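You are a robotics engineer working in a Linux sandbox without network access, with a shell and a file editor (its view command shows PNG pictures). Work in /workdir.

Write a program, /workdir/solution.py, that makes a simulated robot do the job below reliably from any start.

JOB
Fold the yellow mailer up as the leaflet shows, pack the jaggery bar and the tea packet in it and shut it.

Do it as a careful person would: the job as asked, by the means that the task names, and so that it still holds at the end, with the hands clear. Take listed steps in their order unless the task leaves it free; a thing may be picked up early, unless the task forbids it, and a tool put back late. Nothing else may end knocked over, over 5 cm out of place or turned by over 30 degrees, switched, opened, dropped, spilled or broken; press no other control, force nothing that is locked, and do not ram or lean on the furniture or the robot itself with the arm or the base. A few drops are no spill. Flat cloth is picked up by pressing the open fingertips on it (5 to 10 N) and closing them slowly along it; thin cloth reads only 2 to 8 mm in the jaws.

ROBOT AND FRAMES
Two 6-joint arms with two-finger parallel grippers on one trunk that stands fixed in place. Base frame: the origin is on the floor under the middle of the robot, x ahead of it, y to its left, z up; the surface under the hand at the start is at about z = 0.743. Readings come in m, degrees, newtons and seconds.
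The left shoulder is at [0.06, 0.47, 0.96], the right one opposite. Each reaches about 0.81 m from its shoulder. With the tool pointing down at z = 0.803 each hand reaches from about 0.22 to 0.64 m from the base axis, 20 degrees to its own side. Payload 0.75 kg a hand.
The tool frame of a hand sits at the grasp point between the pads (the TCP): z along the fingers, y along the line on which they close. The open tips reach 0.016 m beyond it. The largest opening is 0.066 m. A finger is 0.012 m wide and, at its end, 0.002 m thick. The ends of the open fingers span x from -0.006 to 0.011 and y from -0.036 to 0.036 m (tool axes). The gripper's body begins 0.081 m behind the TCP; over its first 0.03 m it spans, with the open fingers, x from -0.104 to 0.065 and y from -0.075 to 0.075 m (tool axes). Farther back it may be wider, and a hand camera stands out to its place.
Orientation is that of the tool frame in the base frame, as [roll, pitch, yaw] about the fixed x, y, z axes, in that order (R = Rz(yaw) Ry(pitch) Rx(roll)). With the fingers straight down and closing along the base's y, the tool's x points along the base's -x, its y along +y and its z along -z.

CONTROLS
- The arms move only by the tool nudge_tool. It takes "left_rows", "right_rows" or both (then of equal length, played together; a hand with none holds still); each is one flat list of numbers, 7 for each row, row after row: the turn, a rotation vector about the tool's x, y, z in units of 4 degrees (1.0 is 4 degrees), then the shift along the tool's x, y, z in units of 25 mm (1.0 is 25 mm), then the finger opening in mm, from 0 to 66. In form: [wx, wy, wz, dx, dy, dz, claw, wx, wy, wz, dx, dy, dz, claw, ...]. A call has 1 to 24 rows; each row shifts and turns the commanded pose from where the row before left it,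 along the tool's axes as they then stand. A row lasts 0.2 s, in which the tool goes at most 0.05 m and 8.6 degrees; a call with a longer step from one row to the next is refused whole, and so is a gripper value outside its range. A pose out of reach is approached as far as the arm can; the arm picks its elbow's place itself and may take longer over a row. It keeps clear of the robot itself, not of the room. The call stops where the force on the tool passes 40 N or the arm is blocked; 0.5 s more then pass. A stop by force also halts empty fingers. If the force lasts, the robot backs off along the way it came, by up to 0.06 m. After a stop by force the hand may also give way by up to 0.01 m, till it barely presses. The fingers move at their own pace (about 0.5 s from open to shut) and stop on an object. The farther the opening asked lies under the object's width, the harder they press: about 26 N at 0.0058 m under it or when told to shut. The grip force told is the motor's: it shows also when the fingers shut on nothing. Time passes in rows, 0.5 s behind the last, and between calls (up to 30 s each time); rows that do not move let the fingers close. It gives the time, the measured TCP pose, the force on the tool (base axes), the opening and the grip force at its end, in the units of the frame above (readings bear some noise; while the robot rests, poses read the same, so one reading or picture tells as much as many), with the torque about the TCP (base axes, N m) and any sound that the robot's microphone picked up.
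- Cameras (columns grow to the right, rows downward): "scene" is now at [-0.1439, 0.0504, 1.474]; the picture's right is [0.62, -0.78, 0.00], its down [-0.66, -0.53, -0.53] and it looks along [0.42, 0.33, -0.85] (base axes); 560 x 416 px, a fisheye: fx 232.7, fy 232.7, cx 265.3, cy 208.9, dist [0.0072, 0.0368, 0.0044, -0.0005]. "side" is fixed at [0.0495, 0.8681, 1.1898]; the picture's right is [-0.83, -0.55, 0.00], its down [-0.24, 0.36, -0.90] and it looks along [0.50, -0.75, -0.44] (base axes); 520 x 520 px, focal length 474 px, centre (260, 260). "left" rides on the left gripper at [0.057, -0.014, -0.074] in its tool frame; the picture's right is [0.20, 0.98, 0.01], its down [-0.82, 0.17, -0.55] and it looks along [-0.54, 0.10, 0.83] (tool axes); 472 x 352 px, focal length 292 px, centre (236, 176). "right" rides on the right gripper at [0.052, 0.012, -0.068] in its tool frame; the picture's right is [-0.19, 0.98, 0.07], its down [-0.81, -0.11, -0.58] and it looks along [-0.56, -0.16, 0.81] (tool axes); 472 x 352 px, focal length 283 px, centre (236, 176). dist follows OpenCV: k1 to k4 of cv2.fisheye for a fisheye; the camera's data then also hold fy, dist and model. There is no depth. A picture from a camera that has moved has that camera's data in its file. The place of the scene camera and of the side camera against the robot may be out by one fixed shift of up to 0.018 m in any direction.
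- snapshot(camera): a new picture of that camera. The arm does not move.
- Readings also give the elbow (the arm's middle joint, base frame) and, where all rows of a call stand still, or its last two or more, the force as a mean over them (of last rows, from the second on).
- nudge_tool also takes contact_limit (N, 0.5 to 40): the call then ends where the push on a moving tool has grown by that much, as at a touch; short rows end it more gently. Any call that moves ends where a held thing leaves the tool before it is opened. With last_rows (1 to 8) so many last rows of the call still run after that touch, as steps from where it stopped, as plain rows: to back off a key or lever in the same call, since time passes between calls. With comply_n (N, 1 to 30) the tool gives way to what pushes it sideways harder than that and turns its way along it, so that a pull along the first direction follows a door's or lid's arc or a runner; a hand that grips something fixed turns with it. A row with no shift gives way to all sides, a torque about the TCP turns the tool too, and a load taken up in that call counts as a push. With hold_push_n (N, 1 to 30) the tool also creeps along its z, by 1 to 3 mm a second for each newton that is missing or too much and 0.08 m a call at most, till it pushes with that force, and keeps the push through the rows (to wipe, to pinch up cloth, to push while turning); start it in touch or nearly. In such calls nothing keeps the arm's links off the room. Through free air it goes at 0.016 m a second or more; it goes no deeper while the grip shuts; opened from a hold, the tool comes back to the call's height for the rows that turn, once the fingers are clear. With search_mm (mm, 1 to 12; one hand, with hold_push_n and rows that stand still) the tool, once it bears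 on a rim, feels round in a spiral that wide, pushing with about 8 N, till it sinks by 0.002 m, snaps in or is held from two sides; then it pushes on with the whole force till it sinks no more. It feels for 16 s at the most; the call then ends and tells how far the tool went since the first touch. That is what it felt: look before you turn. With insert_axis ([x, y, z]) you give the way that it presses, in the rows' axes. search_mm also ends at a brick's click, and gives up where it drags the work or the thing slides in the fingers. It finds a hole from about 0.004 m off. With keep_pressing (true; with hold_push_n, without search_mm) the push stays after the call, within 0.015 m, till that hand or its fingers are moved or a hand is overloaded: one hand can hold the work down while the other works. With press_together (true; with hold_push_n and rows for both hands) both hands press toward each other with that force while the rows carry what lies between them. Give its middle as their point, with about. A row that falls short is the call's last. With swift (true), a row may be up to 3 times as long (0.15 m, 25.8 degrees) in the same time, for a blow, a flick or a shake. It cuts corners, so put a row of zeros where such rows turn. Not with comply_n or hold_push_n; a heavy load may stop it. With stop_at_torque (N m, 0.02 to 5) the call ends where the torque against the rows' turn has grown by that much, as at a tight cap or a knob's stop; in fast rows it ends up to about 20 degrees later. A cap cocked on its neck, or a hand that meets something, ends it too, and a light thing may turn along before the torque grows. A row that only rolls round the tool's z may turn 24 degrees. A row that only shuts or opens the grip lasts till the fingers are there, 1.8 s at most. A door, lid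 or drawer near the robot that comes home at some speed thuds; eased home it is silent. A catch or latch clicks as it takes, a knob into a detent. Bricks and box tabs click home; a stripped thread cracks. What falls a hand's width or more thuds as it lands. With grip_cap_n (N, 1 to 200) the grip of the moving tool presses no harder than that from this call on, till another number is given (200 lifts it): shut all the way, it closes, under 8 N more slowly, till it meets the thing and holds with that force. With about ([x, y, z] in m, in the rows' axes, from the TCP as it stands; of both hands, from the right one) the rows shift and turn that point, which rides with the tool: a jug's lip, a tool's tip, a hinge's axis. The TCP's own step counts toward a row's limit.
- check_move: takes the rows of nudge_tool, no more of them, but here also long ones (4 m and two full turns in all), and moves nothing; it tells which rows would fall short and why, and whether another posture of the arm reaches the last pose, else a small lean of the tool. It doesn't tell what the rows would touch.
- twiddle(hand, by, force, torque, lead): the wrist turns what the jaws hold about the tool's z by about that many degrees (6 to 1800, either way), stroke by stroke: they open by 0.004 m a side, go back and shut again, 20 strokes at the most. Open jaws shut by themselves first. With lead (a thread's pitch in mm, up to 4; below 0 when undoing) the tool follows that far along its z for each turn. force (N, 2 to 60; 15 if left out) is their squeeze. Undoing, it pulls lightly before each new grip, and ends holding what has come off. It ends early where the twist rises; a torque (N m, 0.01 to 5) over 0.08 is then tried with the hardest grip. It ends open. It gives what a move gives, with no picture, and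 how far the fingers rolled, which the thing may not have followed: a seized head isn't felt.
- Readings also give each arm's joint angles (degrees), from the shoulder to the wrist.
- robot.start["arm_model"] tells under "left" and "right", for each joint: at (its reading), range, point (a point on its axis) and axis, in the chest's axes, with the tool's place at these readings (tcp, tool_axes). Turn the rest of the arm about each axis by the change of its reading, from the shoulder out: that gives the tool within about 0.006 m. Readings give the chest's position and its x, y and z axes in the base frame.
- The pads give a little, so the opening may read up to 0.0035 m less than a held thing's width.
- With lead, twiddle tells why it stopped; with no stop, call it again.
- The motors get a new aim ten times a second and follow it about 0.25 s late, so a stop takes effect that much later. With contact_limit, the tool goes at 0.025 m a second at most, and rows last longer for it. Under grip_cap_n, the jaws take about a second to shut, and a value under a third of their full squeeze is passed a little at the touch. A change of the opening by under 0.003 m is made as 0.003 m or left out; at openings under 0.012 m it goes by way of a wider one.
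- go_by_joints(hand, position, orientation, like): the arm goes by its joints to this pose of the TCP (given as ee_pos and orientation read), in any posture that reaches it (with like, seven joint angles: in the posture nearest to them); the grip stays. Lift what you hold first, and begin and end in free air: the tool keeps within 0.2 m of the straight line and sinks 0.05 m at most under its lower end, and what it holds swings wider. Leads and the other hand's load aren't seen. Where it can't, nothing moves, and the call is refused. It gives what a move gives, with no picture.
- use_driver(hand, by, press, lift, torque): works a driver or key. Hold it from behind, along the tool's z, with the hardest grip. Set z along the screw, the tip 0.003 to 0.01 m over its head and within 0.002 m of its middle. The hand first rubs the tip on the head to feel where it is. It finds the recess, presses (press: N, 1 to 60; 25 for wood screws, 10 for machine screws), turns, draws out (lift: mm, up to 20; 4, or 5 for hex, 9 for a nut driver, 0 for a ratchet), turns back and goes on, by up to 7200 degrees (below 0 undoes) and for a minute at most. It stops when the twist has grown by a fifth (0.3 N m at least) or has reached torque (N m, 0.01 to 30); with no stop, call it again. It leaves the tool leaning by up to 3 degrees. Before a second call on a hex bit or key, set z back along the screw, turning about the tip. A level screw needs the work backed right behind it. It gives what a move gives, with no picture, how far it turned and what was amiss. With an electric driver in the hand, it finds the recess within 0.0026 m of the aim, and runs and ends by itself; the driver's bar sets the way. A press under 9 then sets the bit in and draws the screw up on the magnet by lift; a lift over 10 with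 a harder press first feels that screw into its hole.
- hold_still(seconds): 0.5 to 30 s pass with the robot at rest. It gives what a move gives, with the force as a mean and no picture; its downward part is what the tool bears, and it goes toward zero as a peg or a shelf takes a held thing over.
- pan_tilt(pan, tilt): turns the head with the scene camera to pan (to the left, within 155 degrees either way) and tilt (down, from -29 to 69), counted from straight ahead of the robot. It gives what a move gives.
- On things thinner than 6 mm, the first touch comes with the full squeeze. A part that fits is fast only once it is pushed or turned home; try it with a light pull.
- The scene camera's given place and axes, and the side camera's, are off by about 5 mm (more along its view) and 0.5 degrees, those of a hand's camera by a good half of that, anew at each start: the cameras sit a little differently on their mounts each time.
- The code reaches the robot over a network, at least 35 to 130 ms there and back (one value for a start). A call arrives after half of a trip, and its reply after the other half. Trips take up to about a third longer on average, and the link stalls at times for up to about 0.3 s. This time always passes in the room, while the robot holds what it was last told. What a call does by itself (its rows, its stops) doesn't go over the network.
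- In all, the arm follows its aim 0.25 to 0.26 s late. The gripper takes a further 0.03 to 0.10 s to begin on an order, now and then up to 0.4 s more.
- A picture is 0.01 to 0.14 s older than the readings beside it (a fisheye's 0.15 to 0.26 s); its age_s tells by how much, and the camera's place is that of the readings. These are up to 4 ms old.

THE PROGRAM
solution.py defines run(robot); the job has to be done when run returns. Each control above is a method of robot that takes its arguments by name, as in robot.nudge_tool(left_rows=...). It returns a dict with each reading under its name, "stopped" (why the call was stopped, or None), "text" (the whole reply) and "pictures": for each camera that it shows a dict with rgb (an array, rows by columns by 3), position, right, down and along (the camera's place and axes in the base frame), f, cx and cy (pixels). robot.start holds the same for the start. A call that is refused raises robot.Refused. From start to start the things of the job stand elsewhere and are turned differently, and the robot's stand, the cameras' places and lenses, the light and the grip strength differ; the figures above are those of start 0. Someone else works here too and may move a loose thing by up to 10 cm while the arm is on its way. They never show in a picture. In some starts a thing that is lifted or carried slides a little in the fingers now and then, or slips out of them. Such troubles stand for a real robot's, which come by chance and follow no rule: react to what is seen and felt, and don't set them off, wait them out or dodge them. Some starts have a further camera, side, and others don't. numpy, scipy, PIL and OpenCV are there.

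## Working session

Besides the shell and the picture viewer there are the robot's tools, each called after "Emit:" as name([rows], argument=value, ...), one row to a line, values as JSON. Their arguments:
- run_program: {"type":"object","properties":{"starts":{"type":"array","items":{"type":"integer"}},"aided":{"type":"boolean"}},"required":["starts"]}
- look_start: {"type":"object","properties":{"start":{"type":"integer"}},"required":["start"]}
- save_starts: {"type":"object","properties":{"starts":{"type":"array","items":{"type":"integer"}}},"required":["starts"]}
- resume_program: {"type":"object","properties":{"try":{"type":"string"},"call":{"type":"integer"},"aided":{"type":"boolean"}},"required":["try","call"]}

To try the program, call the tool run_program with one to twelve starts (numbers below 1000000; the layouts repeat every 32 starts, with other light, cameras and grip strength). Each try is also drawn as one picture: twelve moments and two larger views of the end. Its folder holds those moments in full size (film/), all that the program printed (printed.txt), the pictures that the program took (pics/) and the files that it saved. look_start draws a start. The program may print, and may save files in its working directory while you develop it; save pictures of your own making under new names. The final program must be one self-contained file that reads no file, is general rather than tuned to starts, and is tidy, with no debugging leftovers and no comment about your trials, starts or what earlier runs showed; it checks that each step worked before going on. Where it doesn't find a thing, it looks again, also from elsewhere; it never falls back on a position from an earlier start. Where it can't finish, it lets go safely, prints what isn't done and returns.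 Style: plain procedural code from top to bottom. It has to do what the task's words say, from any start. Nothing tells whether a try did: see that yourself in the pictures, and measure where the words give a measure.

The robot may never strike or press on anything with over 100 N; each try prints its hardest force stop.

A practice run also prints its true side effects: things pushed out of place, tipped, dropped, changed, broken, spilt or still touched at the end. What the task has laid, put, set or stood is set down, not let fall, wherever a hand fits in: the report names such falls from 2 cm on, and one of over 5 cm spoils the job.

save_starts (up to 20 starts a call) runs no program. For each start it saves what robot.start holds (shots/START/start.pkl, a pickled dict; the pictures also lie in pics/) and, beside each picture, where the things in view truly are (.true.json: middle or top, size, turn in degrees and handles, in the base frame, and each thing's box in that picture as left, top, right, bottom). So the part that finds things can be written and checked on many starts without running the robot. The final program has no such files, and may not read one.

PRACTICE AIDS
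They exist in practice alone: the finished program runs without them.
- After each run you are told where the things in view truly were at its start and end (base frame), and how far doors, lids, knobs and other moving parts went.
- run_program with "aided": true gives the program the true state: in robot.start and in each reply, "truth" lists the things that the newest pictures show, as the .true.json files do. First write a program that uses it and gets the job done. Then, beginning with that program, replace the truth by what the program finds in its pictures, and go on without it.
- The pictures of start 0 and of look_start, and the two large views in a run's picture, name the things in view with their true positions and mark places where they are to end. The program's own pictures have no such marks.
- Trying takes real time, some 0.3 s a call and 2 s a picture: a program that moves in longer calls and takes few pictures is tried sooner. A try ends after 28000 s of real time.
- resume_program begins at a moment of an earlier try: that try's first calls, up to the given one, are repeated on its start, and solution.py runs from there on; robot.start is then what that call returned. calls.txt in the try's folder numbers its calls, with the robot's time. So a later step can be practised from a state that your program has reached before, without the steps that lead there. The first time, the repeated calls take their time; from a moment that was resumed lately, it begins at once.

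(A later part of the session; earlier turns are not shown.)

```bash
cd /workdir; ls
```

```text
dev
pics
runs
shots
solution.py
src
start0
```

```bash
cd /workdir; cat src/a_kin.py src/b_move.py src/c_model.py
```

```text
import numpy as np
import cv2
from scipy.ndimage import map_coordinates
from scipy.optimize import least_squares
from scipy.spatial.transform import Rotation

# Lengths are in millimetres. The work frame is the base frame lifted so that the table top is z = 0.
# A hand's pose is that of the point between the ends of its fingers.

HANDS = ("left", "right")
SIDE = {"left": 1, "right": -1}
OTHER = {"left": "right", "right": "left"}
UPPER_ARM = np.array([59.55, 0.0, 300.0])
FOREARM = 300.0
TCP_TO_TIP = 16.0
WRIST_TO_TIP = 199.7 + TCP_TO_TIP
JOINT_RANGE = np.radians([[-175, 175], [-104, 70], [2, 178], [-175, 175], [-105, 126], [-175, 175]])
LINK_TO_TOOL = np.array([[0.0, 0, 1], [0, 1, 0], [-1, 0, 0]])


class Trouble(Exception):
    """A step of the job could not be done."""


# ---------------------------------------------------------------- geometry

def rot_x(a):
    c, s = np.cos(a), np.sin(a)
    return np.array([[1, 0, 0], [0, c, -s], [0, s, c]])


def rot_y(a):
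    c, s = np.cos(a), np.sin(a)
    return np.array([[c, 0, s], [0, 1, 0], [-s, 0, c]])


def rot_z(a):
    c, s = np.cos(a), np.sin(a)
    return np.array([[c, -s, 0], [s, c, 0], [0, 0, 1]])


def unit(v):
    v = np.asarray(v, float)
    return v / (np.linalg.norm(v, axis=-1, keepdims=True) + 1e-12)


def frame(p=(0, 0, 0), R=None):
    T = np.eye(4)
    T[:3, 3] = p
    if R is not None:
        T[:3, :3] = R
    return T


def inverse(T):
    return frame(-T[:3, :3].T @ T[:3, 3], T[:3, :3].T)


def apply(T, points):
    return np.asarray(points, float) @ T[:3, :3].T + T[:3, 3]


def turn(rotvec):
    return cv2.Rodrigues(np.asarray(rotvec, float))[0]


def turn_of(R):
    return Rotation.from_matrix(R).as_rotvec()


def small_move(x):
    """The frame of a shift (mm) and a rotation vector (degrees)."""
    return frame(x[:3], turn(np.radians(x[3:6])))


def flat_frame(x, y, heading):
    return frame((x, y, 0), rot_z(np.radians(heading)))


def heading_of(T):
    return np.degrees(np.arctan2(T[1, 0], T[0, 0]))


def blend(A, B, t):
    R = A[:3, :3] @ turn(turn_of(A[:3, :3].T @ B[:3, :3]) * t)
    return frame(A[:3, 3] * (1 - t) + B[:3, 3] * t, R)


def attitude(towards, tilt, roll):
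    """Tool axes: the fingers lean `tilt` from straight down, pointing `towards` that heading.
    With no roll the jaws close level and the hand camera is on the side that they lean from."""
    down = np.diag([-1.0, 1, -1])
    return rot_z(np.radians(towards)) @ rot_y(-np.radians(tilt)) @ rot_z(np.radians(roll)) @ down


# ---------------------------------------------------------------- arm model

def shoulder(hand):
    return np.array([60.2, SIDE[hand] * 470 - 0.1, 960.0])


def chain(hand, q):
    """The tip's pose in the base frame, with each joint's axis and a point on it."""
    s = -SIDE[hand]
    R1 = rot_z(s * q[0])
    R2 = R1 @ rot_y(q[1])
    R3 = R2 @ rot_y(q[2] - np.pi / 2)
    R4 = R3 @ rot_x(s * q[3])
    R5 = R4 @ rot_y(q[4])
    root = shoulder(hand)
    elbow = root + R2 @ UPPER_ARM
    wrist = elbow + R3[:, 0] * FOREARM
    tip = frame(wrist + R5[:, 0] * WRIST_TO_TIP, R5 @ rot_x(s * q[5]) @ LINK_TO_TOOL)
    axes = np.array([[0, 0, s], R1[:, 1], R1[:, 1], s * R3[:, 0], R4[:, 1], s * R5[:, 0]])
    return tip, axes, np.array([root, root, elbow, wrist, wrist, wrist])


def solve_arm(hand, T, near=None):
    """Joint angles for a tip pose in the base frame, or None where it is too far."""
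    s = -SIDE[hand]
    w = T[:3, 3] - T[:3, 2] * WRIST_TO_TIP - shoulder(hand)
    a, b, d = np.linalg.norm(UPPER_ARM), FOREARM, np.linalg.norm(w)
    if d >= a + b:
        return None
    waist, r = np.arctan2(w[1], w[0]), np.hypot(w[0], w[1])
    lift = (np.arctan2(r, w[2]) - np.arccos((a * a + d * d - b * b) / (2 * a * d))
            - np.arctan2(UPPER_ARM[0], UPPER_ARM[2]))
    pitch = np.arctan2(-w[2], r) + np.arccos((b * b + d * d - a * a) / (2 * b * d))
    M = (rot_z(waist) @ rot_y(pitch)).T @ T[:3, :3] @ LINK_TO_TOOL.T
    options = [np.array([s * waist, lift, pitch - lift + np.pi / 2, s * np.arctan2(f * M[1, 0], -f * M[2, 0]),
                         f * np.arccos(np.clip(M[0, 0], -1, 1)), s * np.arctan2(f * M[0, 1], f * M[0, 2])])
               for f in (1, -1)]
    return options[0] if near is None else min(options, key=lambda q: np.abs(q - near).sum())


def joint_margin(q):
    if q is None:
        return -90.0
    return np.degrees(min((q - JOINT_RANGE[:, 0]).min(), (JOINT_RANGE[:, 1] - q).min()))


# ---------------------------------------------------------------- moving

STICTION = np.radians([0.13, 1.05, 0.38, 0.15, 0.2, 0.15])
SAG = np.radians([0, 2.9, 0.9, 6.0, 3.3, 0]) / 1000
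STIFFNESS = np.array([150.0, 265, 227, 78, 37, 10]) * 1000

state = {}
arms = {}


def begin(robot):
    state.clear()
    state.update(robot=robot, reading=robot.start)
    for hand in HANDS:
        arms[hand] = dict(base=frame((0, 0, -741)), offsets=np.zeros(6), mount=np.eye(4), lead=np.zeros(6),
                          opening=min(66.0, robot.start[hand + "_width"] * 1000), push=np.zeros(3))
        forget_aim(hand)


def call(name, **arguments):
    reply = getattr(state["robot"], name)(**arguments)
    if "left_ee_pos" in reply:
        state["reading"] = reply
    return reply


def read_pose(hand):
    r = state["reading"]
    R = Rotation.from_euler("xyz", r[hand + "_orientation"], degrees=True).as_matrix()
    return frame(np.array(r[hand + "_ee_pos"]) * 1000 + R[:, 2] * TCP_TO_TIP, R)


def read_joints(hand):
    coarse = np.radians(np.delete(state["reading"][hand + "_joint angles"], 2))
    fine = solve_arm(hand, read_pose(hand), coarse)
    return coarse if fine is None or np.abs(fine - coarse).max() > np.radians(0.5) else fine


def pose_at(hand, q):
    return arms[hand]["base"] @ chain(hand, q + arms[hand]["offsets"])[0]


def joints_for(hand, T, near=None):
    q = solve_arm(hand, inverse(arms[hand]["base"]) @ T, near)
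    return None if q is None else q - arms[hand]["offsets"]


def pose(hand):
    return pose_at(hand, read_joints(hand))


def force(hand):
    r = state["reading"]
    return np.array(r.get(hand + "_mean force", r[hand + "_ft_force"]))


def droop(hand, q):
    tip, axes, points = chain(hand, q)
    weight_at = tip[:3, 3] - tip[:3, 2] * 126
    return SAG * np.einsum("ij,ij->i", np.cross(weight_at - points, [0, 0, -1]), axes)


def forget_aim(hand):
    arm, q = arms[hand], read_joints(hand)
    arm.update(q=q, goal=pose_at(hand, q), aim=chain(hand, q - droop(hand, q))[0], lead=np.zeros(6),
               push=np.zeros(3))


def rows_for(hand, steps):
    """Rows that lead through (joints, opening, push) steps, aiming ahead by what friction and load hold back."""
    arm, rows = arms[hand], []
    before = arm["q"] if arm["push"].any() else read_joints(hand)
    for q, opening, push in steps:
        moving = np.abs(q - before) > np.radians(0.06)
        arm["lead"] = np.where(moving, np.sign(q - before) * STICTION, arm["lead"])
        before = np.where(moving, q, before)
        tip, axes, points = chain(hand, q)
        strain = np.cross(axes, tip[:3, 3] - points) @ push / STIFFNESS
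        aim = chain(hand, q + arm["lead"] - droop(hand, q) + strain)[0]
        step = inverse(arm["aim"]) @ aim
        excess = max(np.linalg.norm(step[:3, 3]) / 46, np.degrees(np.linalg.norm(turn_of(step[:3, :3]))) / 8.4, 1)
        step = blend(np.eye(4), step, 1 / excess)
        arm.update(aim=arm["aim"] @ step, q=q, opening=opening, push=np.asarray(push, float))
        step = frame((0, 0, TCP_TO_TIP)) @ step @ frame((0, 0, -TCP_TO_TIP))
        rows += [*np.degrees(turn_of(step[:3, :3])) / 4, *step[:3, 3] / 25, np.clip(opening, 0, 66)]
    arm["goal"] = pose_at(hand, arm["q"])
    return [float(v) for v in rows]


def learn_aim(hand, gain):
    """What a free move fell short by is taken as an error in where the command was believed to be."""
    arm = arms[hand]
    miss = inverse(chain(hand, arm["q"])[0]) @ read_pose(hand)
    if np.linalg.norm(miss[:3, 3]) < 25:
        arm["aim"] = arm["aim"] @ blend(np.eye(4), miss, gain)


def play(tracks, free=False, **options):
    """Run the hands' steps together. Returns why the robot stopped, or None."""
    count = max(len(steps) for steps in tracks.values())
    tracks = {hand: steps + steps[-1:] * (count - len(steps)) for hand, steps in tracks.items()}
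    for first in range(0, count, 24):
        rows = {hand + "_rows": rows_for(hand, steps[first:first + 24]) for hand, steps in tracks.items()}
        reply = call("nudge_tool", **rows, **options)
        if reply["stopped"]:
            for hand in HANDS:
                forget_aim(hand)
            return reply["stopped"]
    if free:
        for hand in tracks:
            learn_aim(hand, 0.5)
    return None


def line_steps(hand, way, speed):
    """Steps along straight lines through waypoints (pose, opening[, push])."""
    arm = arms[hand]
    T, q, opening, push = arm["goal"], arm["q"], arm["opening"], arm["push"]
    steps = []
    for point in way:
        goal, new_opening = point[:2]
        new_push = np.asarray(point[2], float) if len(point) > 2 else np.zeros(3)
        angle = np.degrees(np.linalg.norm(turn_of(T[:3, :3].T @ goal[:3, :3])))
        count = int(max(np.linalg.norm(goal[:3, 3] - T[:3, 3]) / (speed * 0.2), angle / 5)) + 1
        for i in range(1, count + 1):
            t = i / count
            q = joints_for(hand, blend(T, goal, t), q)
            if joint_margin(q) < 0:
                raise Trouble("a pose is out of the %s arm's reach" % hand)
            steps.append((q, opening + (new_opening - opening) * t, push + (new_push - push) * t))
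        T, opening, push = goal, new_opening, new_push
    return steps


def joint_steps(hand, postures, opening):
    q, steps = arms[hand]["q"], []
    for goal in postures:
        marks = [chain(hand, q + (goal - q) * t)[0] for t in np.linspace(0, 1, 9)]
        moves = [inverse(A) @ B for A, B in zip(marks, marks[1:])]
        count = int(8 * max(max(np.linalg.norm(M[:3, 3]) / 30, np.degrees(np.linalg.norm(turn_of(M[:3, :3]))) / 6.5)
                            for M in moves)) + 1
        count = max(count, int(np.degrees(np.abs(goal - q).max()) / 9) + 1)
        steps += [(q + (goal - q) * i / count, opening, np.zeros(3)) for i in range(1, count + 1)]
        q = goal
    return steps


def move(hand, way, speed=100, free=False, **options):
    return play({hand: line_steps(hand, way, speed)}, free, **options)


def settle(hand, within=0.8):
    """Repeat the aim in free air till the tip is there."""
    arm = arms[hand]
    for _ in range(4):
        if np.linalg.norm(pose(hand)[:3, 3] - arm["goal"][:3, 3]) < within:
            break
        play({hand: [(arm["q"], arm["opening"], np.zeros(3))]}, free=True)


# ---------------------------------------------------------------- the mailer

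# The mailer's own frame: x from the front wall towards the lid, y to the left, origin under the floor's middle.
CARD = 3.0
HALF_DEPTH, HALF_WIDTH, WALL = 59.0, 93.3, 65.0
EAR_CREASE, TOP_CREASE, INNER_CREASE, WING_CREASE = 90.0, 158.3, 165.1, 82.0
LID_CREASE, TUCK_CREASE = 124.2, 238.3


def mirrored(half):
    return half + [(x, -y) for x, y in half[::-1]]


def build_panels():
    """name -> (parent, point on the crease, axis of the fold, outline), all on the flat blank."""
    panels = {
        "floor": (None, (0, 0), (1, 0), mirrored([(-59, 93.3), (59, 93.3)])),
        "front": ("floor", (-59, 0), (0, 1), mirrored([(-123.3, 90), (-59, 90)])),
        "back": ("floor", (59, 0), (0, -1), mirrored([(59, 90), (LID_CREASE, 90)])),
        "lid": ("back", (LID_CREASE, 0), (0, -1), mirrored([(LID_CREASE, 82), (TUCK_CREASE, 82)])),
        "tuck": ("lid", (TUCK_CREASE, 0), (0, -1), mirrored(
            [(TUCK_CREASE, 78.4), (277, 78.4), (284.3, 76.8), (290.3, 73.2), (295.7, 67.2), (298.6, 57)])),
    }
    ear = [(61.3, 90), (61.3, 141), (65, 144.7), (105.3, 144.7), (119, 120), (121.3, 90)]
    wing = [(126, 82), (127.5, 92), (131, 99.5), (138.3, 110), (148.5, 120.2), (164.7, 132.2), (175.5, 138.7),
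            (212.8, 138.7), (233, 82)]
    for side, s in SIDE.items():
        for name, parent, crease, outline in (
                ("outer", "floor", HALF_WIDTH, [(-59.7, 93.3), (-59.7, 158.7), (59.7, 158.7), (59.7, 93.3)]),
                ("top", side + " outer", TOP_CREASE, [(-55.5, 158.3), (-55.5, 165.1), (55.5, 165.1), (55.5, 158.3)]),
                ("inner", side + " top", INNER_CREASE,
                 [(-55.3, 165.1), (-52.8, 228.3), (52.8, 228.3), (55.3, 165.1)]),
                ("front ear", "front", EAR_CREASE, [(-x, y) for x, y in ear]),
                ("back ear", "back", EAR_CREASE, ear),
                ("wing", "lid", WING_CREASE, wing)):
            panels[side + " " + name] = (parent, (0, s * crease), (s, 0), [(x, s * y) for x, y in outline])
    return {name: (parent, np.array([*point, CARD / 2]), np.array([*axis, 0.0]),
                   np.c_[outline, np.full(len(outline), CARD / 2)])
            for name, (parent, point, axis, outline) in panels.items()}


PANELS = build_panels()


def panel_frames(box, folds):
    """Where each panel of the flat blank has got to, for fold angles in degrees."""
    frames = {None: box}
    for name, (parent, point, axis, _) in PANELS.items():
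        R = turn(axis * np.radians(folds.get(name, 0)))
        frames[name] = frames[parent] @ frame(point - R @ point, R)
    del frames[None]
    return frames


def slab(name):
    outline = PANELS[name][3]
    return np.vstack([outline + [0, 0, CARD / 2], outline - [0, 0, CARD / 2]])


def build_rims():
    """Points along both faces' rims of each panel, with their directions. The notch and the tabs are left out."""
    rims = {}
    for name, (_, _, _, outline) in PANELS.items():
        points, directions = [], []
        for a, b in zip(outline, np.roll(outline, -1, axis=0)):
            count = int(np.linalg.norm(b - a) / 5)
            for t in (np.arange(count) + 0.5) / max(count, 1):
                p = a + (b - a) * t
                if (p[0] < -120 and abs(p[1]) < 15) or (abs(p[1]) > 227 and 16 < abs(p[0]) < 45):
                    continue
                points += [p + [0, 0, CARD / 2], p - [0, 0, CARD / 2]]
                directions += [unit(b - a)] * 2
        rims[name] = np.array(points), np.array(directions)
    return rims


RIMS = build_rims()
RIM_PANEL = np.concatenate([[name] * len(points) for name, (points, _) in RIMS.items()])


def rim_points(box, folds):
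    frames = panel_frames(box, folds)
    return (np.vstack([apply(frames[name], points) for name, (points, _) in RIMS.items()]),
            np.vstack([directions @ frames[name][:3, :3].T for name, (_, directions) in RIMS.items()]))
```

```bash
cd /workdir; cat src/e_ops.py src/f_job.py dev/e3.py dev/x.py dev/dbg.py
```

```text
# ---------------------------------------------------------------- handling the mailer

UP = np.array([0.0, 0, 1])
PAD_MIDDLE = 3.1


def axes(pointing, closing):
    z = unit(pointing)
    x = unit(np.cross(closing, z))
    return np.column_stack([x, np.cross(z, x), z])


def at(point, R, y=0.0):
    """The pose that puts the fingers' end, or the place y along the jaws' line, at a point of the mailer's frame."""
    return state["box"] @ frame(np.asarray(point, float) - R @ [PAD_MIDDLE, y, 0], R)


def along(vector):
    return state["box"][:3, :3] @ np.asarray(vector, float)


def width(hand):
    return state["reading"][hand + "_width"] * 1000


def raised(T, height):
    return frame((0, 0, height)) @ T


def backed(T, distance):
    return T @ frame((0, 0, -distance))


def travel(hand, poses, opening):
    postures, q = [], arms[hand]["q"]
    for T in poses:
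        q = joints_for(hand, T, q * [1, 1, 1, 0, 1, 0])
        if joint_margin(q) < 0:
            raise Trouble("a pose is out of the %s arm's reach" % hand)
        postures.append(q)
    return play({hand: joint_steps(hand, postures, opening)}, free=True)


def grip(hand, opening, cap=200, push=(0, 0, 0)):
    arms[hand]["opening"] = opening
    return move(hand, [(arms[hand]["goal"], opening, push)], grip_cap_n=cap)


def pin(hand, point, R, opening, press=27):
    """Hold the mailer down with the ends of the fingers."""
    T = raised(at(point, R), 5 * abs(R[2, 0]))
    travel(hand, [raised(T, 80)], opening)
    move(hand, [(raised(T, 6), opening)], free=True)
    settle(hand, 2)
    move(hand, [(T, opening), (T, opening, -press * UP)], speed=20)


def withdraw(hand, distance=90):
    move(hand, [(raised(arms[hand]["goal"], 15), arms[hand]["opening"]),
                (backed(raised(arms[hand]["goal"], 30), distance), arms[hand]["opening"])], free=True)


def pry(hand, crease, outward, depth, angle, flip, cap=10, press=17):
    """Tip a flat panel up: one finger bears down at the crease, the other squeezes the edge and swings it."""
    outward = np.array([*outward, 0.0])
    edge = np.array([*crease, 0]) + outward * depth

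    def swung(a):
        c, s = np.cos(np.radians(a)), np.sin(np.radians(a))
        return axes(outward * s - UP * c, flip * (outward * c + UP * s))

    def by_edge(gap, height):
        return at(edge + outward * gap + UP * height, swung(-7), flip * 33)

    travel(hand, [by_edge(3.5, 90)], 66)
    move(hand, [(by_edge(3.5, 5), 66)], free=True)
    settle(hand)
    move(hand, [(by_edge(3.5, 1), 66), (by_edge(-2, 0), 66, along(-3 * outward) - 2 * UP)], speed=8)
    st('nudged', hand) #D
    toe = apply(inverse(state["box"]) @ pose(hand), (PAD_MIDDLE, flip * 33, 0))
    heel = toe - 66 * outward + CARD * UP
    move(hand, [(at(heel, swung(-2.5), -flip * 33), 66, -6 * UP)])
    move(hand, [(at(heel, swung(-2.5), -flip * 33), 66, -press * UP)])
    grip(hand, 0, cap, -press * UP)
    st(f'pry w{width(hand):.1f}', hand) #D
    move(hand, [(at(heel, swung(a), -flip * 33), 0, -press * UP) for a in [*range(-2, 6), *np.linspace(6, angle, 12)]])
    st(f'pried w{width(hand):.1f}', hand) #D
    opening = 66 if width(hand) > depth - 8 else 0
    grip(hand, opening, push=-6 * UP)
    T = arms[hand]["goal"]
    move(hand, [(T, opening), (backed(T, 12), opening), (raised(backed(T, 20), 60), opening)], free=True)


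def swing(crease, outward, radius, angle, lift=0.0):
    """A point of a panel that is folded up by `angle`; `lift` counts from its middle towards its inner face."""
    c, s = np.cos(np.radians(angle)), np.sin(np.radians(angle))
    outward = np.array([*outward, 0.0])
    return np.array([*crease, CARD / 2]) + outward * (radius * c - lift * s) + UP * (radius * s + lift * c)


def inward(outward, angle):
    return swing((0, 0), outward, 0, angle, 1) - UP * CARD / 2


def fork_at(angle, y):
    """The left hand's open jaws round the lid's wing, one finger under it."""
    tilt, opening = np.interp(angle, (0, 45), (56, 76)), np.interp(angle, (0, 40), (50, 30))
    R = axes(attitude(-90, tilt, 0)[:, 2], inward((1, 0), angle))
    return at(swing((HALF_DEPTH, y), (1, 0), 135, angle, -CARD / 2), R, -opening / 2), opening


def lift_back():
    travel("left", [raised(fork_at(0, 146)[0], 60)], 50)
    pin("right", (-15, -60, CARD), attitude(80, 50, 0), 66)
    see() #D
    move("left", [(raised(fork_at(0, 146)[0], 3), 50)], free=True)
    settle("left")
    move("left", [fork_at(0, 144), fork_at(0, 124)], speed=20)
    move("left", [(*fork_at(a, np.interp(a, (3, 50), (124, 80))), along(2 * inward((1, 0), a)))
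                  for a in (3, 6, 10, 15, 20, 30, 40, 50, 60, 70, 80)], speed=70)
    st('forked', 'left') #D
    move("left", [fork_at(a, 80) for a in (70, 60, 50, 40, 35)] + [fork_at(35, 160)], free=True)
    withdraw("right", 0)


def crease_back(start):
    def pusher(angle, y=72, push=0):
        radius = np.interp(angle, (100, 120, 140, 155), (135, 100, 68, 52))
        R = attitude(-90, np.interp(angle, (100, 160), (72, 45)), 0)
        point = swing((HALF_DEPTH, y), (1, 0), radius, angle, -3 - 3 * abs(np.cos(np.radians(angle))))
        return at(point, R), 0, along(push * inward((1, 0), angle))

    pin("right", (0, -180, CARD), attitude(80, 45, 0), 66)
    travel("left", [pusher(start - 10, 165)[0]], 0)
    move("left", [pusher(start - 10)], free=True)
    for angles in (np.linspace(start, 100, 7), (110, 120, 130), (140, 150), (160, 170, 174)):
        move("left", [pusher(a, push=np.interp(a, (100, 140, 174), (2, 6, 20))) for a in angles], speed=70)
        snap('side'); st(angles[-1], 'left') #D
    call("hold_still", seconds=12)
    move("left", [pusher(a) for a in range(170, 75, -10)] + [pusher(80, 170)], speed=80, free=True)
def main():
    see();lift_back();see();st('lifted');crease_back(35 if DRY else ang('B'));see();st('done');withdraw('right')
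def see():
    snap('scene');state['box']=true_frame()
def setup():
    use_cal();state['box']=true_frame()
def arcp(c,e,r,th,side=0):
    a=np.radians(th);e=np.array(e,float);z=np.array([0,0,1.]);u=e*np.cos(a)+z*np.sin(a);n=-e*np.sin(a)+z*np.cos(a)
    return np.array(c,float)+r*u+side*n
def drag(goal,p=(30,20,3)):
    R=attitude(0,0,0)
    travel('left',[raised(at(p,R),50)],66)
    for i in range(3):
        see();d=goal[:3,3]-state['box'][:3,3]
        say('drag',d,heading_of(inverse(goal)@state['box']))
        if np.linalg.norm(d)<8: break
        move('left',[(raised(at(p,R),6),66)],free=True);settle('left')
        move('left',[(at(p,R),66,-5*UP)],speed=15)
        state['box']=goal;f=unit(d)*6-5*UP
        move('left',[(arms['left']['goal'],66,f),(at(p,R),66,f)],speed=25)
        move('left',[(raised(at(p,R),30),66)],free=True)
import pickle
np.set_printoptions(precision=1,suppress=True,linewidth=220)
DRY=False;OUT=[];LOG=[];TRUTH={};FRESH=set()
def say(*a): OUT.append(" ".join(str(x) for x in a))
SHORT={'front wall':'F','back wall':'B','lid':'lid','tuck flap':'tuck','left outer wall':'Lo','left wall top':'Lt','left inner wall':'Li','right outer wall':'Ro','right wall top':'Rt','right inner wall':'Ri','left front ear':'Lfe','left back ear':'Lbe','right front ear':'Rfe','right back ear':'Rbe','left lid wing':'Lw','right lid wing':'Rw'}
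LONG={v:'yellow mailer '+k for k,v in SHORT.items()}
def _note(r,name):
    FRESH.clear()
    for t in r.get('truth',[]): TRUTH[t['name']]=t; FRESH.add(t['name'])
    import copy
    LOG.append(dict(tag=name,arms=copy.deepcopy(arms),state=copy.deepcopy({k:v for k,v in state.items() if k not in('robot','reading','views')}),**r))
    if r['stopped']: say('  STOP',len(LOG)-1,r['stopped'][:100])
    for l in r['text'].split('\n'):
        if 'sound' in l or 'heard' in l or 'click' in l: say('  HEARD',len(LOG)-1,l)
_call=call
def call(name,**a):
    r=_call(name,**a);_note(r,name)
    if r['stopped'] and ('force' in r['stopped'] or 'blocked' in r['stopped']): raise RuntimeError('guard')
    return r
def ang(n): return TRUTH[LONG[n]]['now'] if LONG[n] in TRUTH else np.nan
def true_frame():
    loc={'':(0,0),' back wall':(59,0),' front wall':(-59,0),' left outer wall':(0,93.3),' right outer wall':(0,-93.3)}
    ks=[k for k in loc if 'yellow mailer'+k in FRESH]
    A=np.array([complex(*loc[k]) for k in ks]);B=np.array([complex(*TRUTH['yellow mailer'+k]['pivot' if k else 'centre'][:2]) for k in ks])*1000
    a=np.angle(((B-B.mean())*np.conj(A-A.mean())).sum()+3000*np.exp(1j*np.radians(TRUTH['yellow mailer']['yaw']+90)));c=B.mean()-A.mean()*np.exp(1j*a)
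    return flat_frame(c.real,c.imag,np.degrees(a))
def st(tag='',*hands):
    s=''
    if TRUTH:
        M=true_frame();D=inverse(state.get('box',M))@M
        s=f"M{D[:2,3]} {heading_of(D):.1f} t{TRUTH['yellow mailer']['tilt']} | "+' '.join(f"{v}={ang(v):.0f}" for v in LONG if LONG[v] in FRESH and abs(ang(v))>0.5)
    else: M=state['box']
    say(len(LOG)-1,tag,*[f"{h[0]}{(inverse(M)@pose(h))[:3,3]} f{(M[:3,:3].T@force(h)).round().astype(int)}" for h in hands],s)
def snap(*cams):
    for c in cams: call('snapshot',camera=c)
def run(robot):
    begin(robot)
    if RESUME:
        import base64
        d=pickle.loads(base64.b64decode(RESUME));arms.update(d['arms']);state.update(d['state']);LOG.extend([None]*d['n'])
    _note(robot.start,'start')
    try: main()
    except Exception:
        import traceback,sys; say(*[f'{f.name}:{f.lineno}' for f in traceback.extract_tb(sys.exc_info()[2])],repr(sys.exc_info()[1]))
    finally:
        pickle.dump(LOG,open('log.pkl','wb')); open('out.txt','w').write('\n'.join(OUT)+'\n')
```

```bash
cd /workdir; cat dev/b.sh dev/build.py dev/dry.py dev/col.py dev/cal1.py dev/o.sh dev/last.sh; ls runs | tail -5; ls runs/035_start1 runs/035_start1/pics
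```

```text
#!/bin/sh
cd /workdir && python3 dev/build.py cal1.py,x.py,$1 $2 $3 && cd dev && python3 dry.py $2 $3
import sys,glob,pickle,base64
# build.py experiment.py [run call]
s=''.join(open(f).read() for f in sorted(glob.glob('/workdir/src/*.py')))
if len(sys.argv)>1:
    R=''
    if len(sys.argv)>2:
        n=int(sys.argv[3]);e=pickle.load(open(glob.glob(f'/workdir/runs/{sys.argv[2]}*/log.pkl')[0],'rb'))[n]
        R=base64.b64encode(pickle.dumps(dict(arms=e['arms'],state=e['state'],n=n))).decode()
    s+=f'RESUME={R!r}\n'+open('/workdir/dev/dbg.py').read()+''.join(open('/workdir/dev/'+f).read() for f in sys.argv[1].split(','))
open('/workdir/solution.py','w').write(s.rstrip()+'\n')
compile(s,'solution.py','exec')
# dry.py run call : run solution.py against ideal kinematics, report reach / collisions
import sys,col,pickle,glob,numpy as np
from scipy.spatial.transform import Rotation
g={};exec(compile(open('/workdir/solution.py').read(),'solution.py','exec'),g)
e=col.load(sys.argv[1])[int(sys.argv[2])]
class Fake:
    start={k:v for k,v in e.items() if k not in('tag','arms','state')};Refused=ValueError;t=0
    def __getattr__(s,n): return lambda **a: dict(g['state']['reading'],stopped=None,text='')
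cur={};seen={}
def play(tracks,free=False,**o):
    st,arms=g['state'],g['arms'];r=st['reading']=dict(st['reading']);n=max(map(len,tracks.values()));Fake.t+=n*.2+.7
    import traceback;where='/'.join(f'{f.name}:{f.lineno}' for f in traceback.extract_stack()[:-1] if f.filename=='solution.py' and f.name not in('run','main','move','travel'))
    for h in g['HANDS']: cur.setdefault(h,(arms[h]['goal'],arms[h]['opening']))
    for i in range(n):
        for h,s in tracks.items():
            q,w,p=s[min(i,len(s)-1)]
            if np.abs(q-arms[h]['q']).max()>.45: seen[(where,h,'jump')]=-np.degrees(np.abs(q-arms[h]['q']).max())
            arms[h].update(q=q,opening=w,push=np.array(p),goal=g['pose_at'](h,q));cur[h]=(arms[h]['goal'],w)
            T=g['chain'](h,q)[0];r[h+'_ee_pos']=(T[:3,3]-16*T[:3,2])/1000;r[h+'_orientation']=Rotation.from_matrix(T[:3,:3]).as_euler('xyz',degrees=True)
            r[h+'_joint angles']=np.insert(np.degrees(q),2,0);r[h+'_width']=w/1000
        if i%2==0 or i==n-1:
          for h in tracks:
            B=st['box'];I=col.inverse(B);O=cur[col.OTHER[h]]
            for k,d in col.check(h,I@cur[h][0],cur[h][1],st.get('folds',{}),(I@O[0],O[1]),boxes=((round(B[0,3]),round(B[1,3]),round(col.heading_of(B))),)).items():
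                if 'other' in k and d>18: continue
                seen[(where,h,k)]=min(d,seen.get((where,h,k),99))
g['play']=play;g['DRY']=True
import os;os.chdir('/tmp');g['run'](Fake())
out={}
for (w,h,k),d in seen.items(): out.setdefault((w,h[0]),[]).append(f'{k} {d:.0f}')
for k,v in out.items(): print(*k,'; '.join(v).replace('left ','L').replace('right ','R'))
if 'Error' in g['OUT'][-1] or 'Trouble' in g['OUT'][-1]: print(g['OUT'][-1])
print('dry time',int(Fake.t))
from ns import *
from scipy.spatial import cKDTree
def loft(secs,step=4):
    P=[]
    for a,b in zip(secs,secs[1:]):
        a,b=np.array(a,float),np.array(b,float)
        ts=np.linspace(0,1,int(abs(a[0]-b[0])/step)+2)
        for t in ts:
            z,x0,x1,y0,y1=a+(b-a)*t
            xs=np.linspace(x0,x1,int(abs(x1-x0)/step)+2);ys=np.linspace(y0,y1,int(abs(y1-y0)/step)+2)
            P+=[(x,y,z) for x in xs for y in ys if t in(0,1) or x in(x0,x1) or y in(y0,y1)]
    return np.array(P)
FING=loft([(0,-2,8,0,1.5),(-45,-22,16,0,21),(-66,-30,25,4,26),(-90,-23,17,5,26),(-97,-23,14,0,26)],3)
def parts(hand,w):
    cy=-14*SIDE[hand]
    return dict(fp=FING+[0,w/2,0],fm=(FING+[0,w/2,0])*[1,-1,1],cam=CAM+[0,cy,0],**BODY)
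CAM=loft([(-86,42,62,-10,10),(-108,44,64,-10,10),(-125,12,30,-10,10)])
BODY=dict(rail=loft([(-97,-33,14,-76,76),(-118,-33,14,-76,76)]),motor=loft([(-118,-42,12,-22,22),(-150,-42,12,-22,22)],6),
 dummy=loft([(-113,-104,-70,-22,22),(-135,-115,-55,-22,22),(-160,-115,-30,-22,22)],5),wrist=loft([(-150,-35,35,-35,35),(-250,-35,35,-35,35)],8))
def cloud(hand,T,w,box=None):
    d={k:apply(T,p) for k,p in parts(hand,w).items()}
    if box is not None:
        q=solve_arm(hand,frame((0,0,741))@box@T)
        if q is not None:
            pts=apply(inverse(frame((0,0,741))@box),chain(hand,q)[2]);u=unit(pts[3]-pts[2]);a=unit(np.cross(u,UP));b=np.cross(u,a)
            d['fore']=np.array([pts[2]+(pts[3]-pts[2])*t+32*(a*np.cos(f)+b*np.sin(f)) for t in np.linspace(0,1,30) for f in np.arange(0,6.28,.3)])
    return d
def pdist(name,F,P):
    Q=apply(inverse(F),P);o=PANELS[name][3][:,:2];e=np.roll(o,-1,0)-o
    n=unit(np.c_[e[:,1],-e[:,0]]);n*=np.sign(((o-o.mean(0))*n).sum(1))[:,None]
    d=(Q[:,:2]@n.T-(o*n).sum(1)).max(1);z=np.abs(Q[:,2]-1.5)-1.5
    return np.where((d>0)&(z>0),np.hypot(d,z),np.maximum(d,z))
def check(hand,T,w,folds,other=None,boxes=((390,170,0),),lim=8,tipfree=12):
    """T in mailer frame."""
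    B=flat_frame(*boxes[0]);C=cloud(hand,T,w,B);fr=panel_frames(np.eye(4),folds);out={}
    for k,P in C.items():
        if k in('fp','fm'): P=P[FING[:,2]<-tipfree]
        for n,F in fr.items():
            d=pdist(n,F,P).min()
            if d<(lim if k[0]!='f' else 3): out[k+':'+n]=d
        if P[:,2].min()<(lim if k[0]!='f' else 1): out[k+':table']=P[:,2].min()
        W=apply(B,P);d=np.hypot(np.maximum(W[:,0]-165,0),np.maximum(W[:,2]-90,0)).min()
        if d<35: out[k+':platform']=d
    if other is not None:
        O=cloud(OTHER[hand],*other,B);names=np.concatenate([[k]*len(p) for k,p in O.items()]);t=cKDTree(np.vstack(list(O.values())))
        for k,P in C.items():
            d,i=t.query(P,distance_upper_bound=40)
            if d.min()<30: out[k+':other '+names[i[d.argmin()]]]=d.min()
    for b in boxes:
        q=solve_arm(hand,frame((0,0,741))@flat_frame(*b)@T)
        if joint_margin(q)<6: out[f'joint{b}']=joint_margin(q)
        elif abs(q[4])<.25: out[f'sing{b}']=np.degrees(q[4])
    return out
def sweep(tag,items,**k):
    worst={}
    for i,it in enumerate(items):
        for n,d in check(*it,**k).items():
            if n not in worst or d<worst[n][0]: worst[n]=(d,i)
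    print(tag,'; '.join(f'{n} {d:.0f}@{i}' for n,(d,i) in worst.items()))
state['box']=np.eye(4)
array=np.array
def use_cal():
    arms['left'].update({'base': array([[   0.99997781,    0.00339616,   -0.00573026,    7.35710496],
       [  -0.00339593,    0.99999423,    0.00004933,   -0.80525651],
       [   0.00573039,   -0.00002987,    0.99998358, -745.01685802],
       [   0.        ,    0.        ,    0.        ,    1.        ]]), 'offsets': array([ 0.00790297,  0.00011889,  0.00274055, -0.0331042 ,  0.02170625,  0.02026105]), 'mount': array([[  0.17646177,  -0.7811902 ,  -0.5988348 ,  46.90632174],
       [  0.98258578,   0.10383487,   0.1540893 , -17.1154972 ],
       [ -0.05819312,  -0.61559743,   0.78590926, -84.95802482],
       [  0.        ,   0.        ,   0.        ,   1.        ]])});forget_aim('left')
    arms['right'].update({'base': array([[   0.99996504,   -0.00275049,   -0.00789698,    9.04767537],
       [   0.00265991,    0.99993082,   -0.01145814,    8.02335739],
       [   0.00792795,    0.01143674,    0.99990317, -739.98088161],
       [   0.        ,    0.        ,    0.        ,    1.        ]]), 'offsets': array([-0.02370952,  0.00541435,  0.00215125,  0.06027705,  0.02061431, -0.05307855]), 'mount': array([[ -0.2058934 ,  -0.76250071,  -0.61335191,  44.2112325 ],
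       [  0.97315474,  -0.09366794,  -0.21022885,  19.08034125],
       [  0.10284823,  -0.64017105,   0.7613168 , -89.32719935],
       [  0.        ,   0.        ,   0.        ,   1.        ]])});forget_aim('right')
#!/bin/sh
cat $(/workdir/dev/last.sh)/out.txt | sed 's/ t0 |//; s/ w[0-9]* f\[[^]]*\]//; s/  */ /g'
#!/bin/sh
ls -d /workdir/runs/* | sort | tail -${1:-1}
031_start1
032_start1
033_start1
034_start1
035_start1
runs/035_start1:
calls.txt
film
film.png
log.pkl
out.txt
pics
printed.txt
solution.py

runs/035_start1/pics:
044_scene.json
044_scene.png
054_scene.json
054_scene.png
062_scene.json
062_scene.png
074_side.json
074_side.png
076_side.json
076_side.png
078_side.json
078_side.png
080_side.json
080_side.png
084_scene.json
084_scene.png
```

View /workdir/start0/pics/000_side.png

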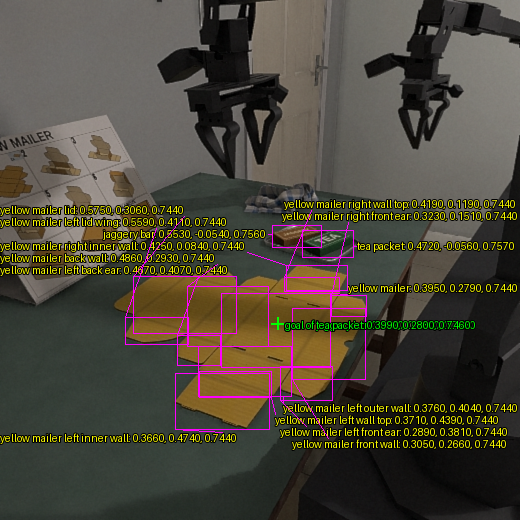

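View /workdir/start0/pics/000_scene.png

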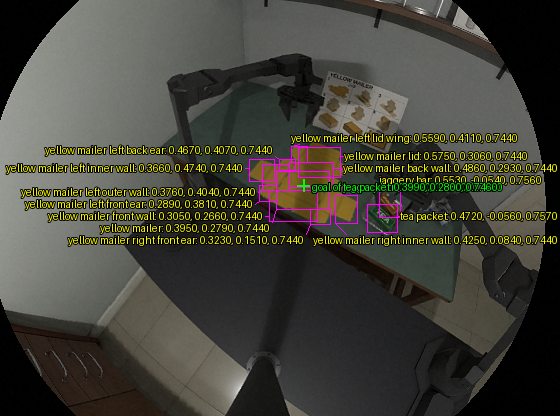

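```bash
cd /workdir; python3 dev/mont.py /tmp/m.png 3 1 runs/035_start1/pics/074_side.png runs/035_start1/pics/080_side.png runs/035_start1/pics/084_scene.png; cat runs/035_start1/out.txt; cat dev/mont.py; tail -12 runs/035_start1/calls.txt | cut -c1-150
```

```text
43 forked l[ 65.3  81.6 134.4] f[ 6  0 -4] M[ 2.  -1.4] -1.3 t0 | B=77 lid=8 Lw=11
46 lifted M[0. 0.] 0.0 t0 | B=31 lid=1 Lw=11
55 100.0 l[ 39.1  73.3 137.8] f[ 6  1 -3] M[ 1.  -2.1] -0.7 t11 | B=101 lid=4 Ro=3 Rt=4 Ri=4 Rfe=1 Rbe=-3 Lw=22
57 130 l[ 2.8 68.7 67.5] f[3 1 4] M[1.  0.3] -0.6 t0 | B=134 lid=4 Rt=-1 Ri=1 Rfe=1 Rbe=-1 Lw=11
59 150 l[18.1 68.3 43. ] f[ 2  0 18] M[-1.   0.7] 0.0 t0 | B=142 lid=2 Lbe=-8 Rfe=1 Rbe=-8 Lw=11
61 174 l[27.6 70.6 30.2] f[ 7 -3 34] M[-1.   0.7] 0.0 t0 | B=146 lid=2 Lbe=-20 Rfe=1 Rbe=-20 Lw=11
64 done M[0. 0.] 0.0 t0 | lid=1 Lbe=-15 Rfe=1 Rbe=-17 Lw=11
import sys, numpy as np
from PIL import Image, ImageDraw
# mont.py out cols scale files...
out,cols,sc=sys.argv[1],int(sys.argv[2]),float(sys.argv[3])
fs=sys.argv[4:]
ims=[]
for f in fs:
    crop=None
    if '@' in f: f,c=f.split('@'); crop=tuple(int(x) for x in c.split(','))
    im=Image.open(f).convert('RGB')
    if crop: im=im.crop(crop)
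    im=im.resize((int(im.width*sc),int(im.height*sc)),Image.BICUBIC)
    a=np.array(im)/255.
    im=Image.fromarray((a**0.7*255).astype(np.uint8))
    ImageDraw.Draw(im).text((3,3),f.split('/')[-1],fill=(255,255,0))
    ims.append(im)
w=max(i.width for i in ims);h=max(i.height for i in ims)
rows=(len(ims)+cols-1)//cols
M=Image.new('RGB',(w*cols,h*rows))
for k,i in enumerate(ims): M.paste(i,(k%cols*w,k//cols*h))
M.save(out)
54 104.9 s nudge_tool
55 105.0 s snapshot
56 106.8 s nudge_tool
57 106.9 s snapshot
58 108.3 s nudge_tool
59 108.4 s snapshot
60 109.6 s nudge_tool
61 109.7 s snapshot
62 122.3 s hold_still
63 127.5 s nudge_tool
64 127.6 s snapshot
65 129.6 s nudge_tool
```

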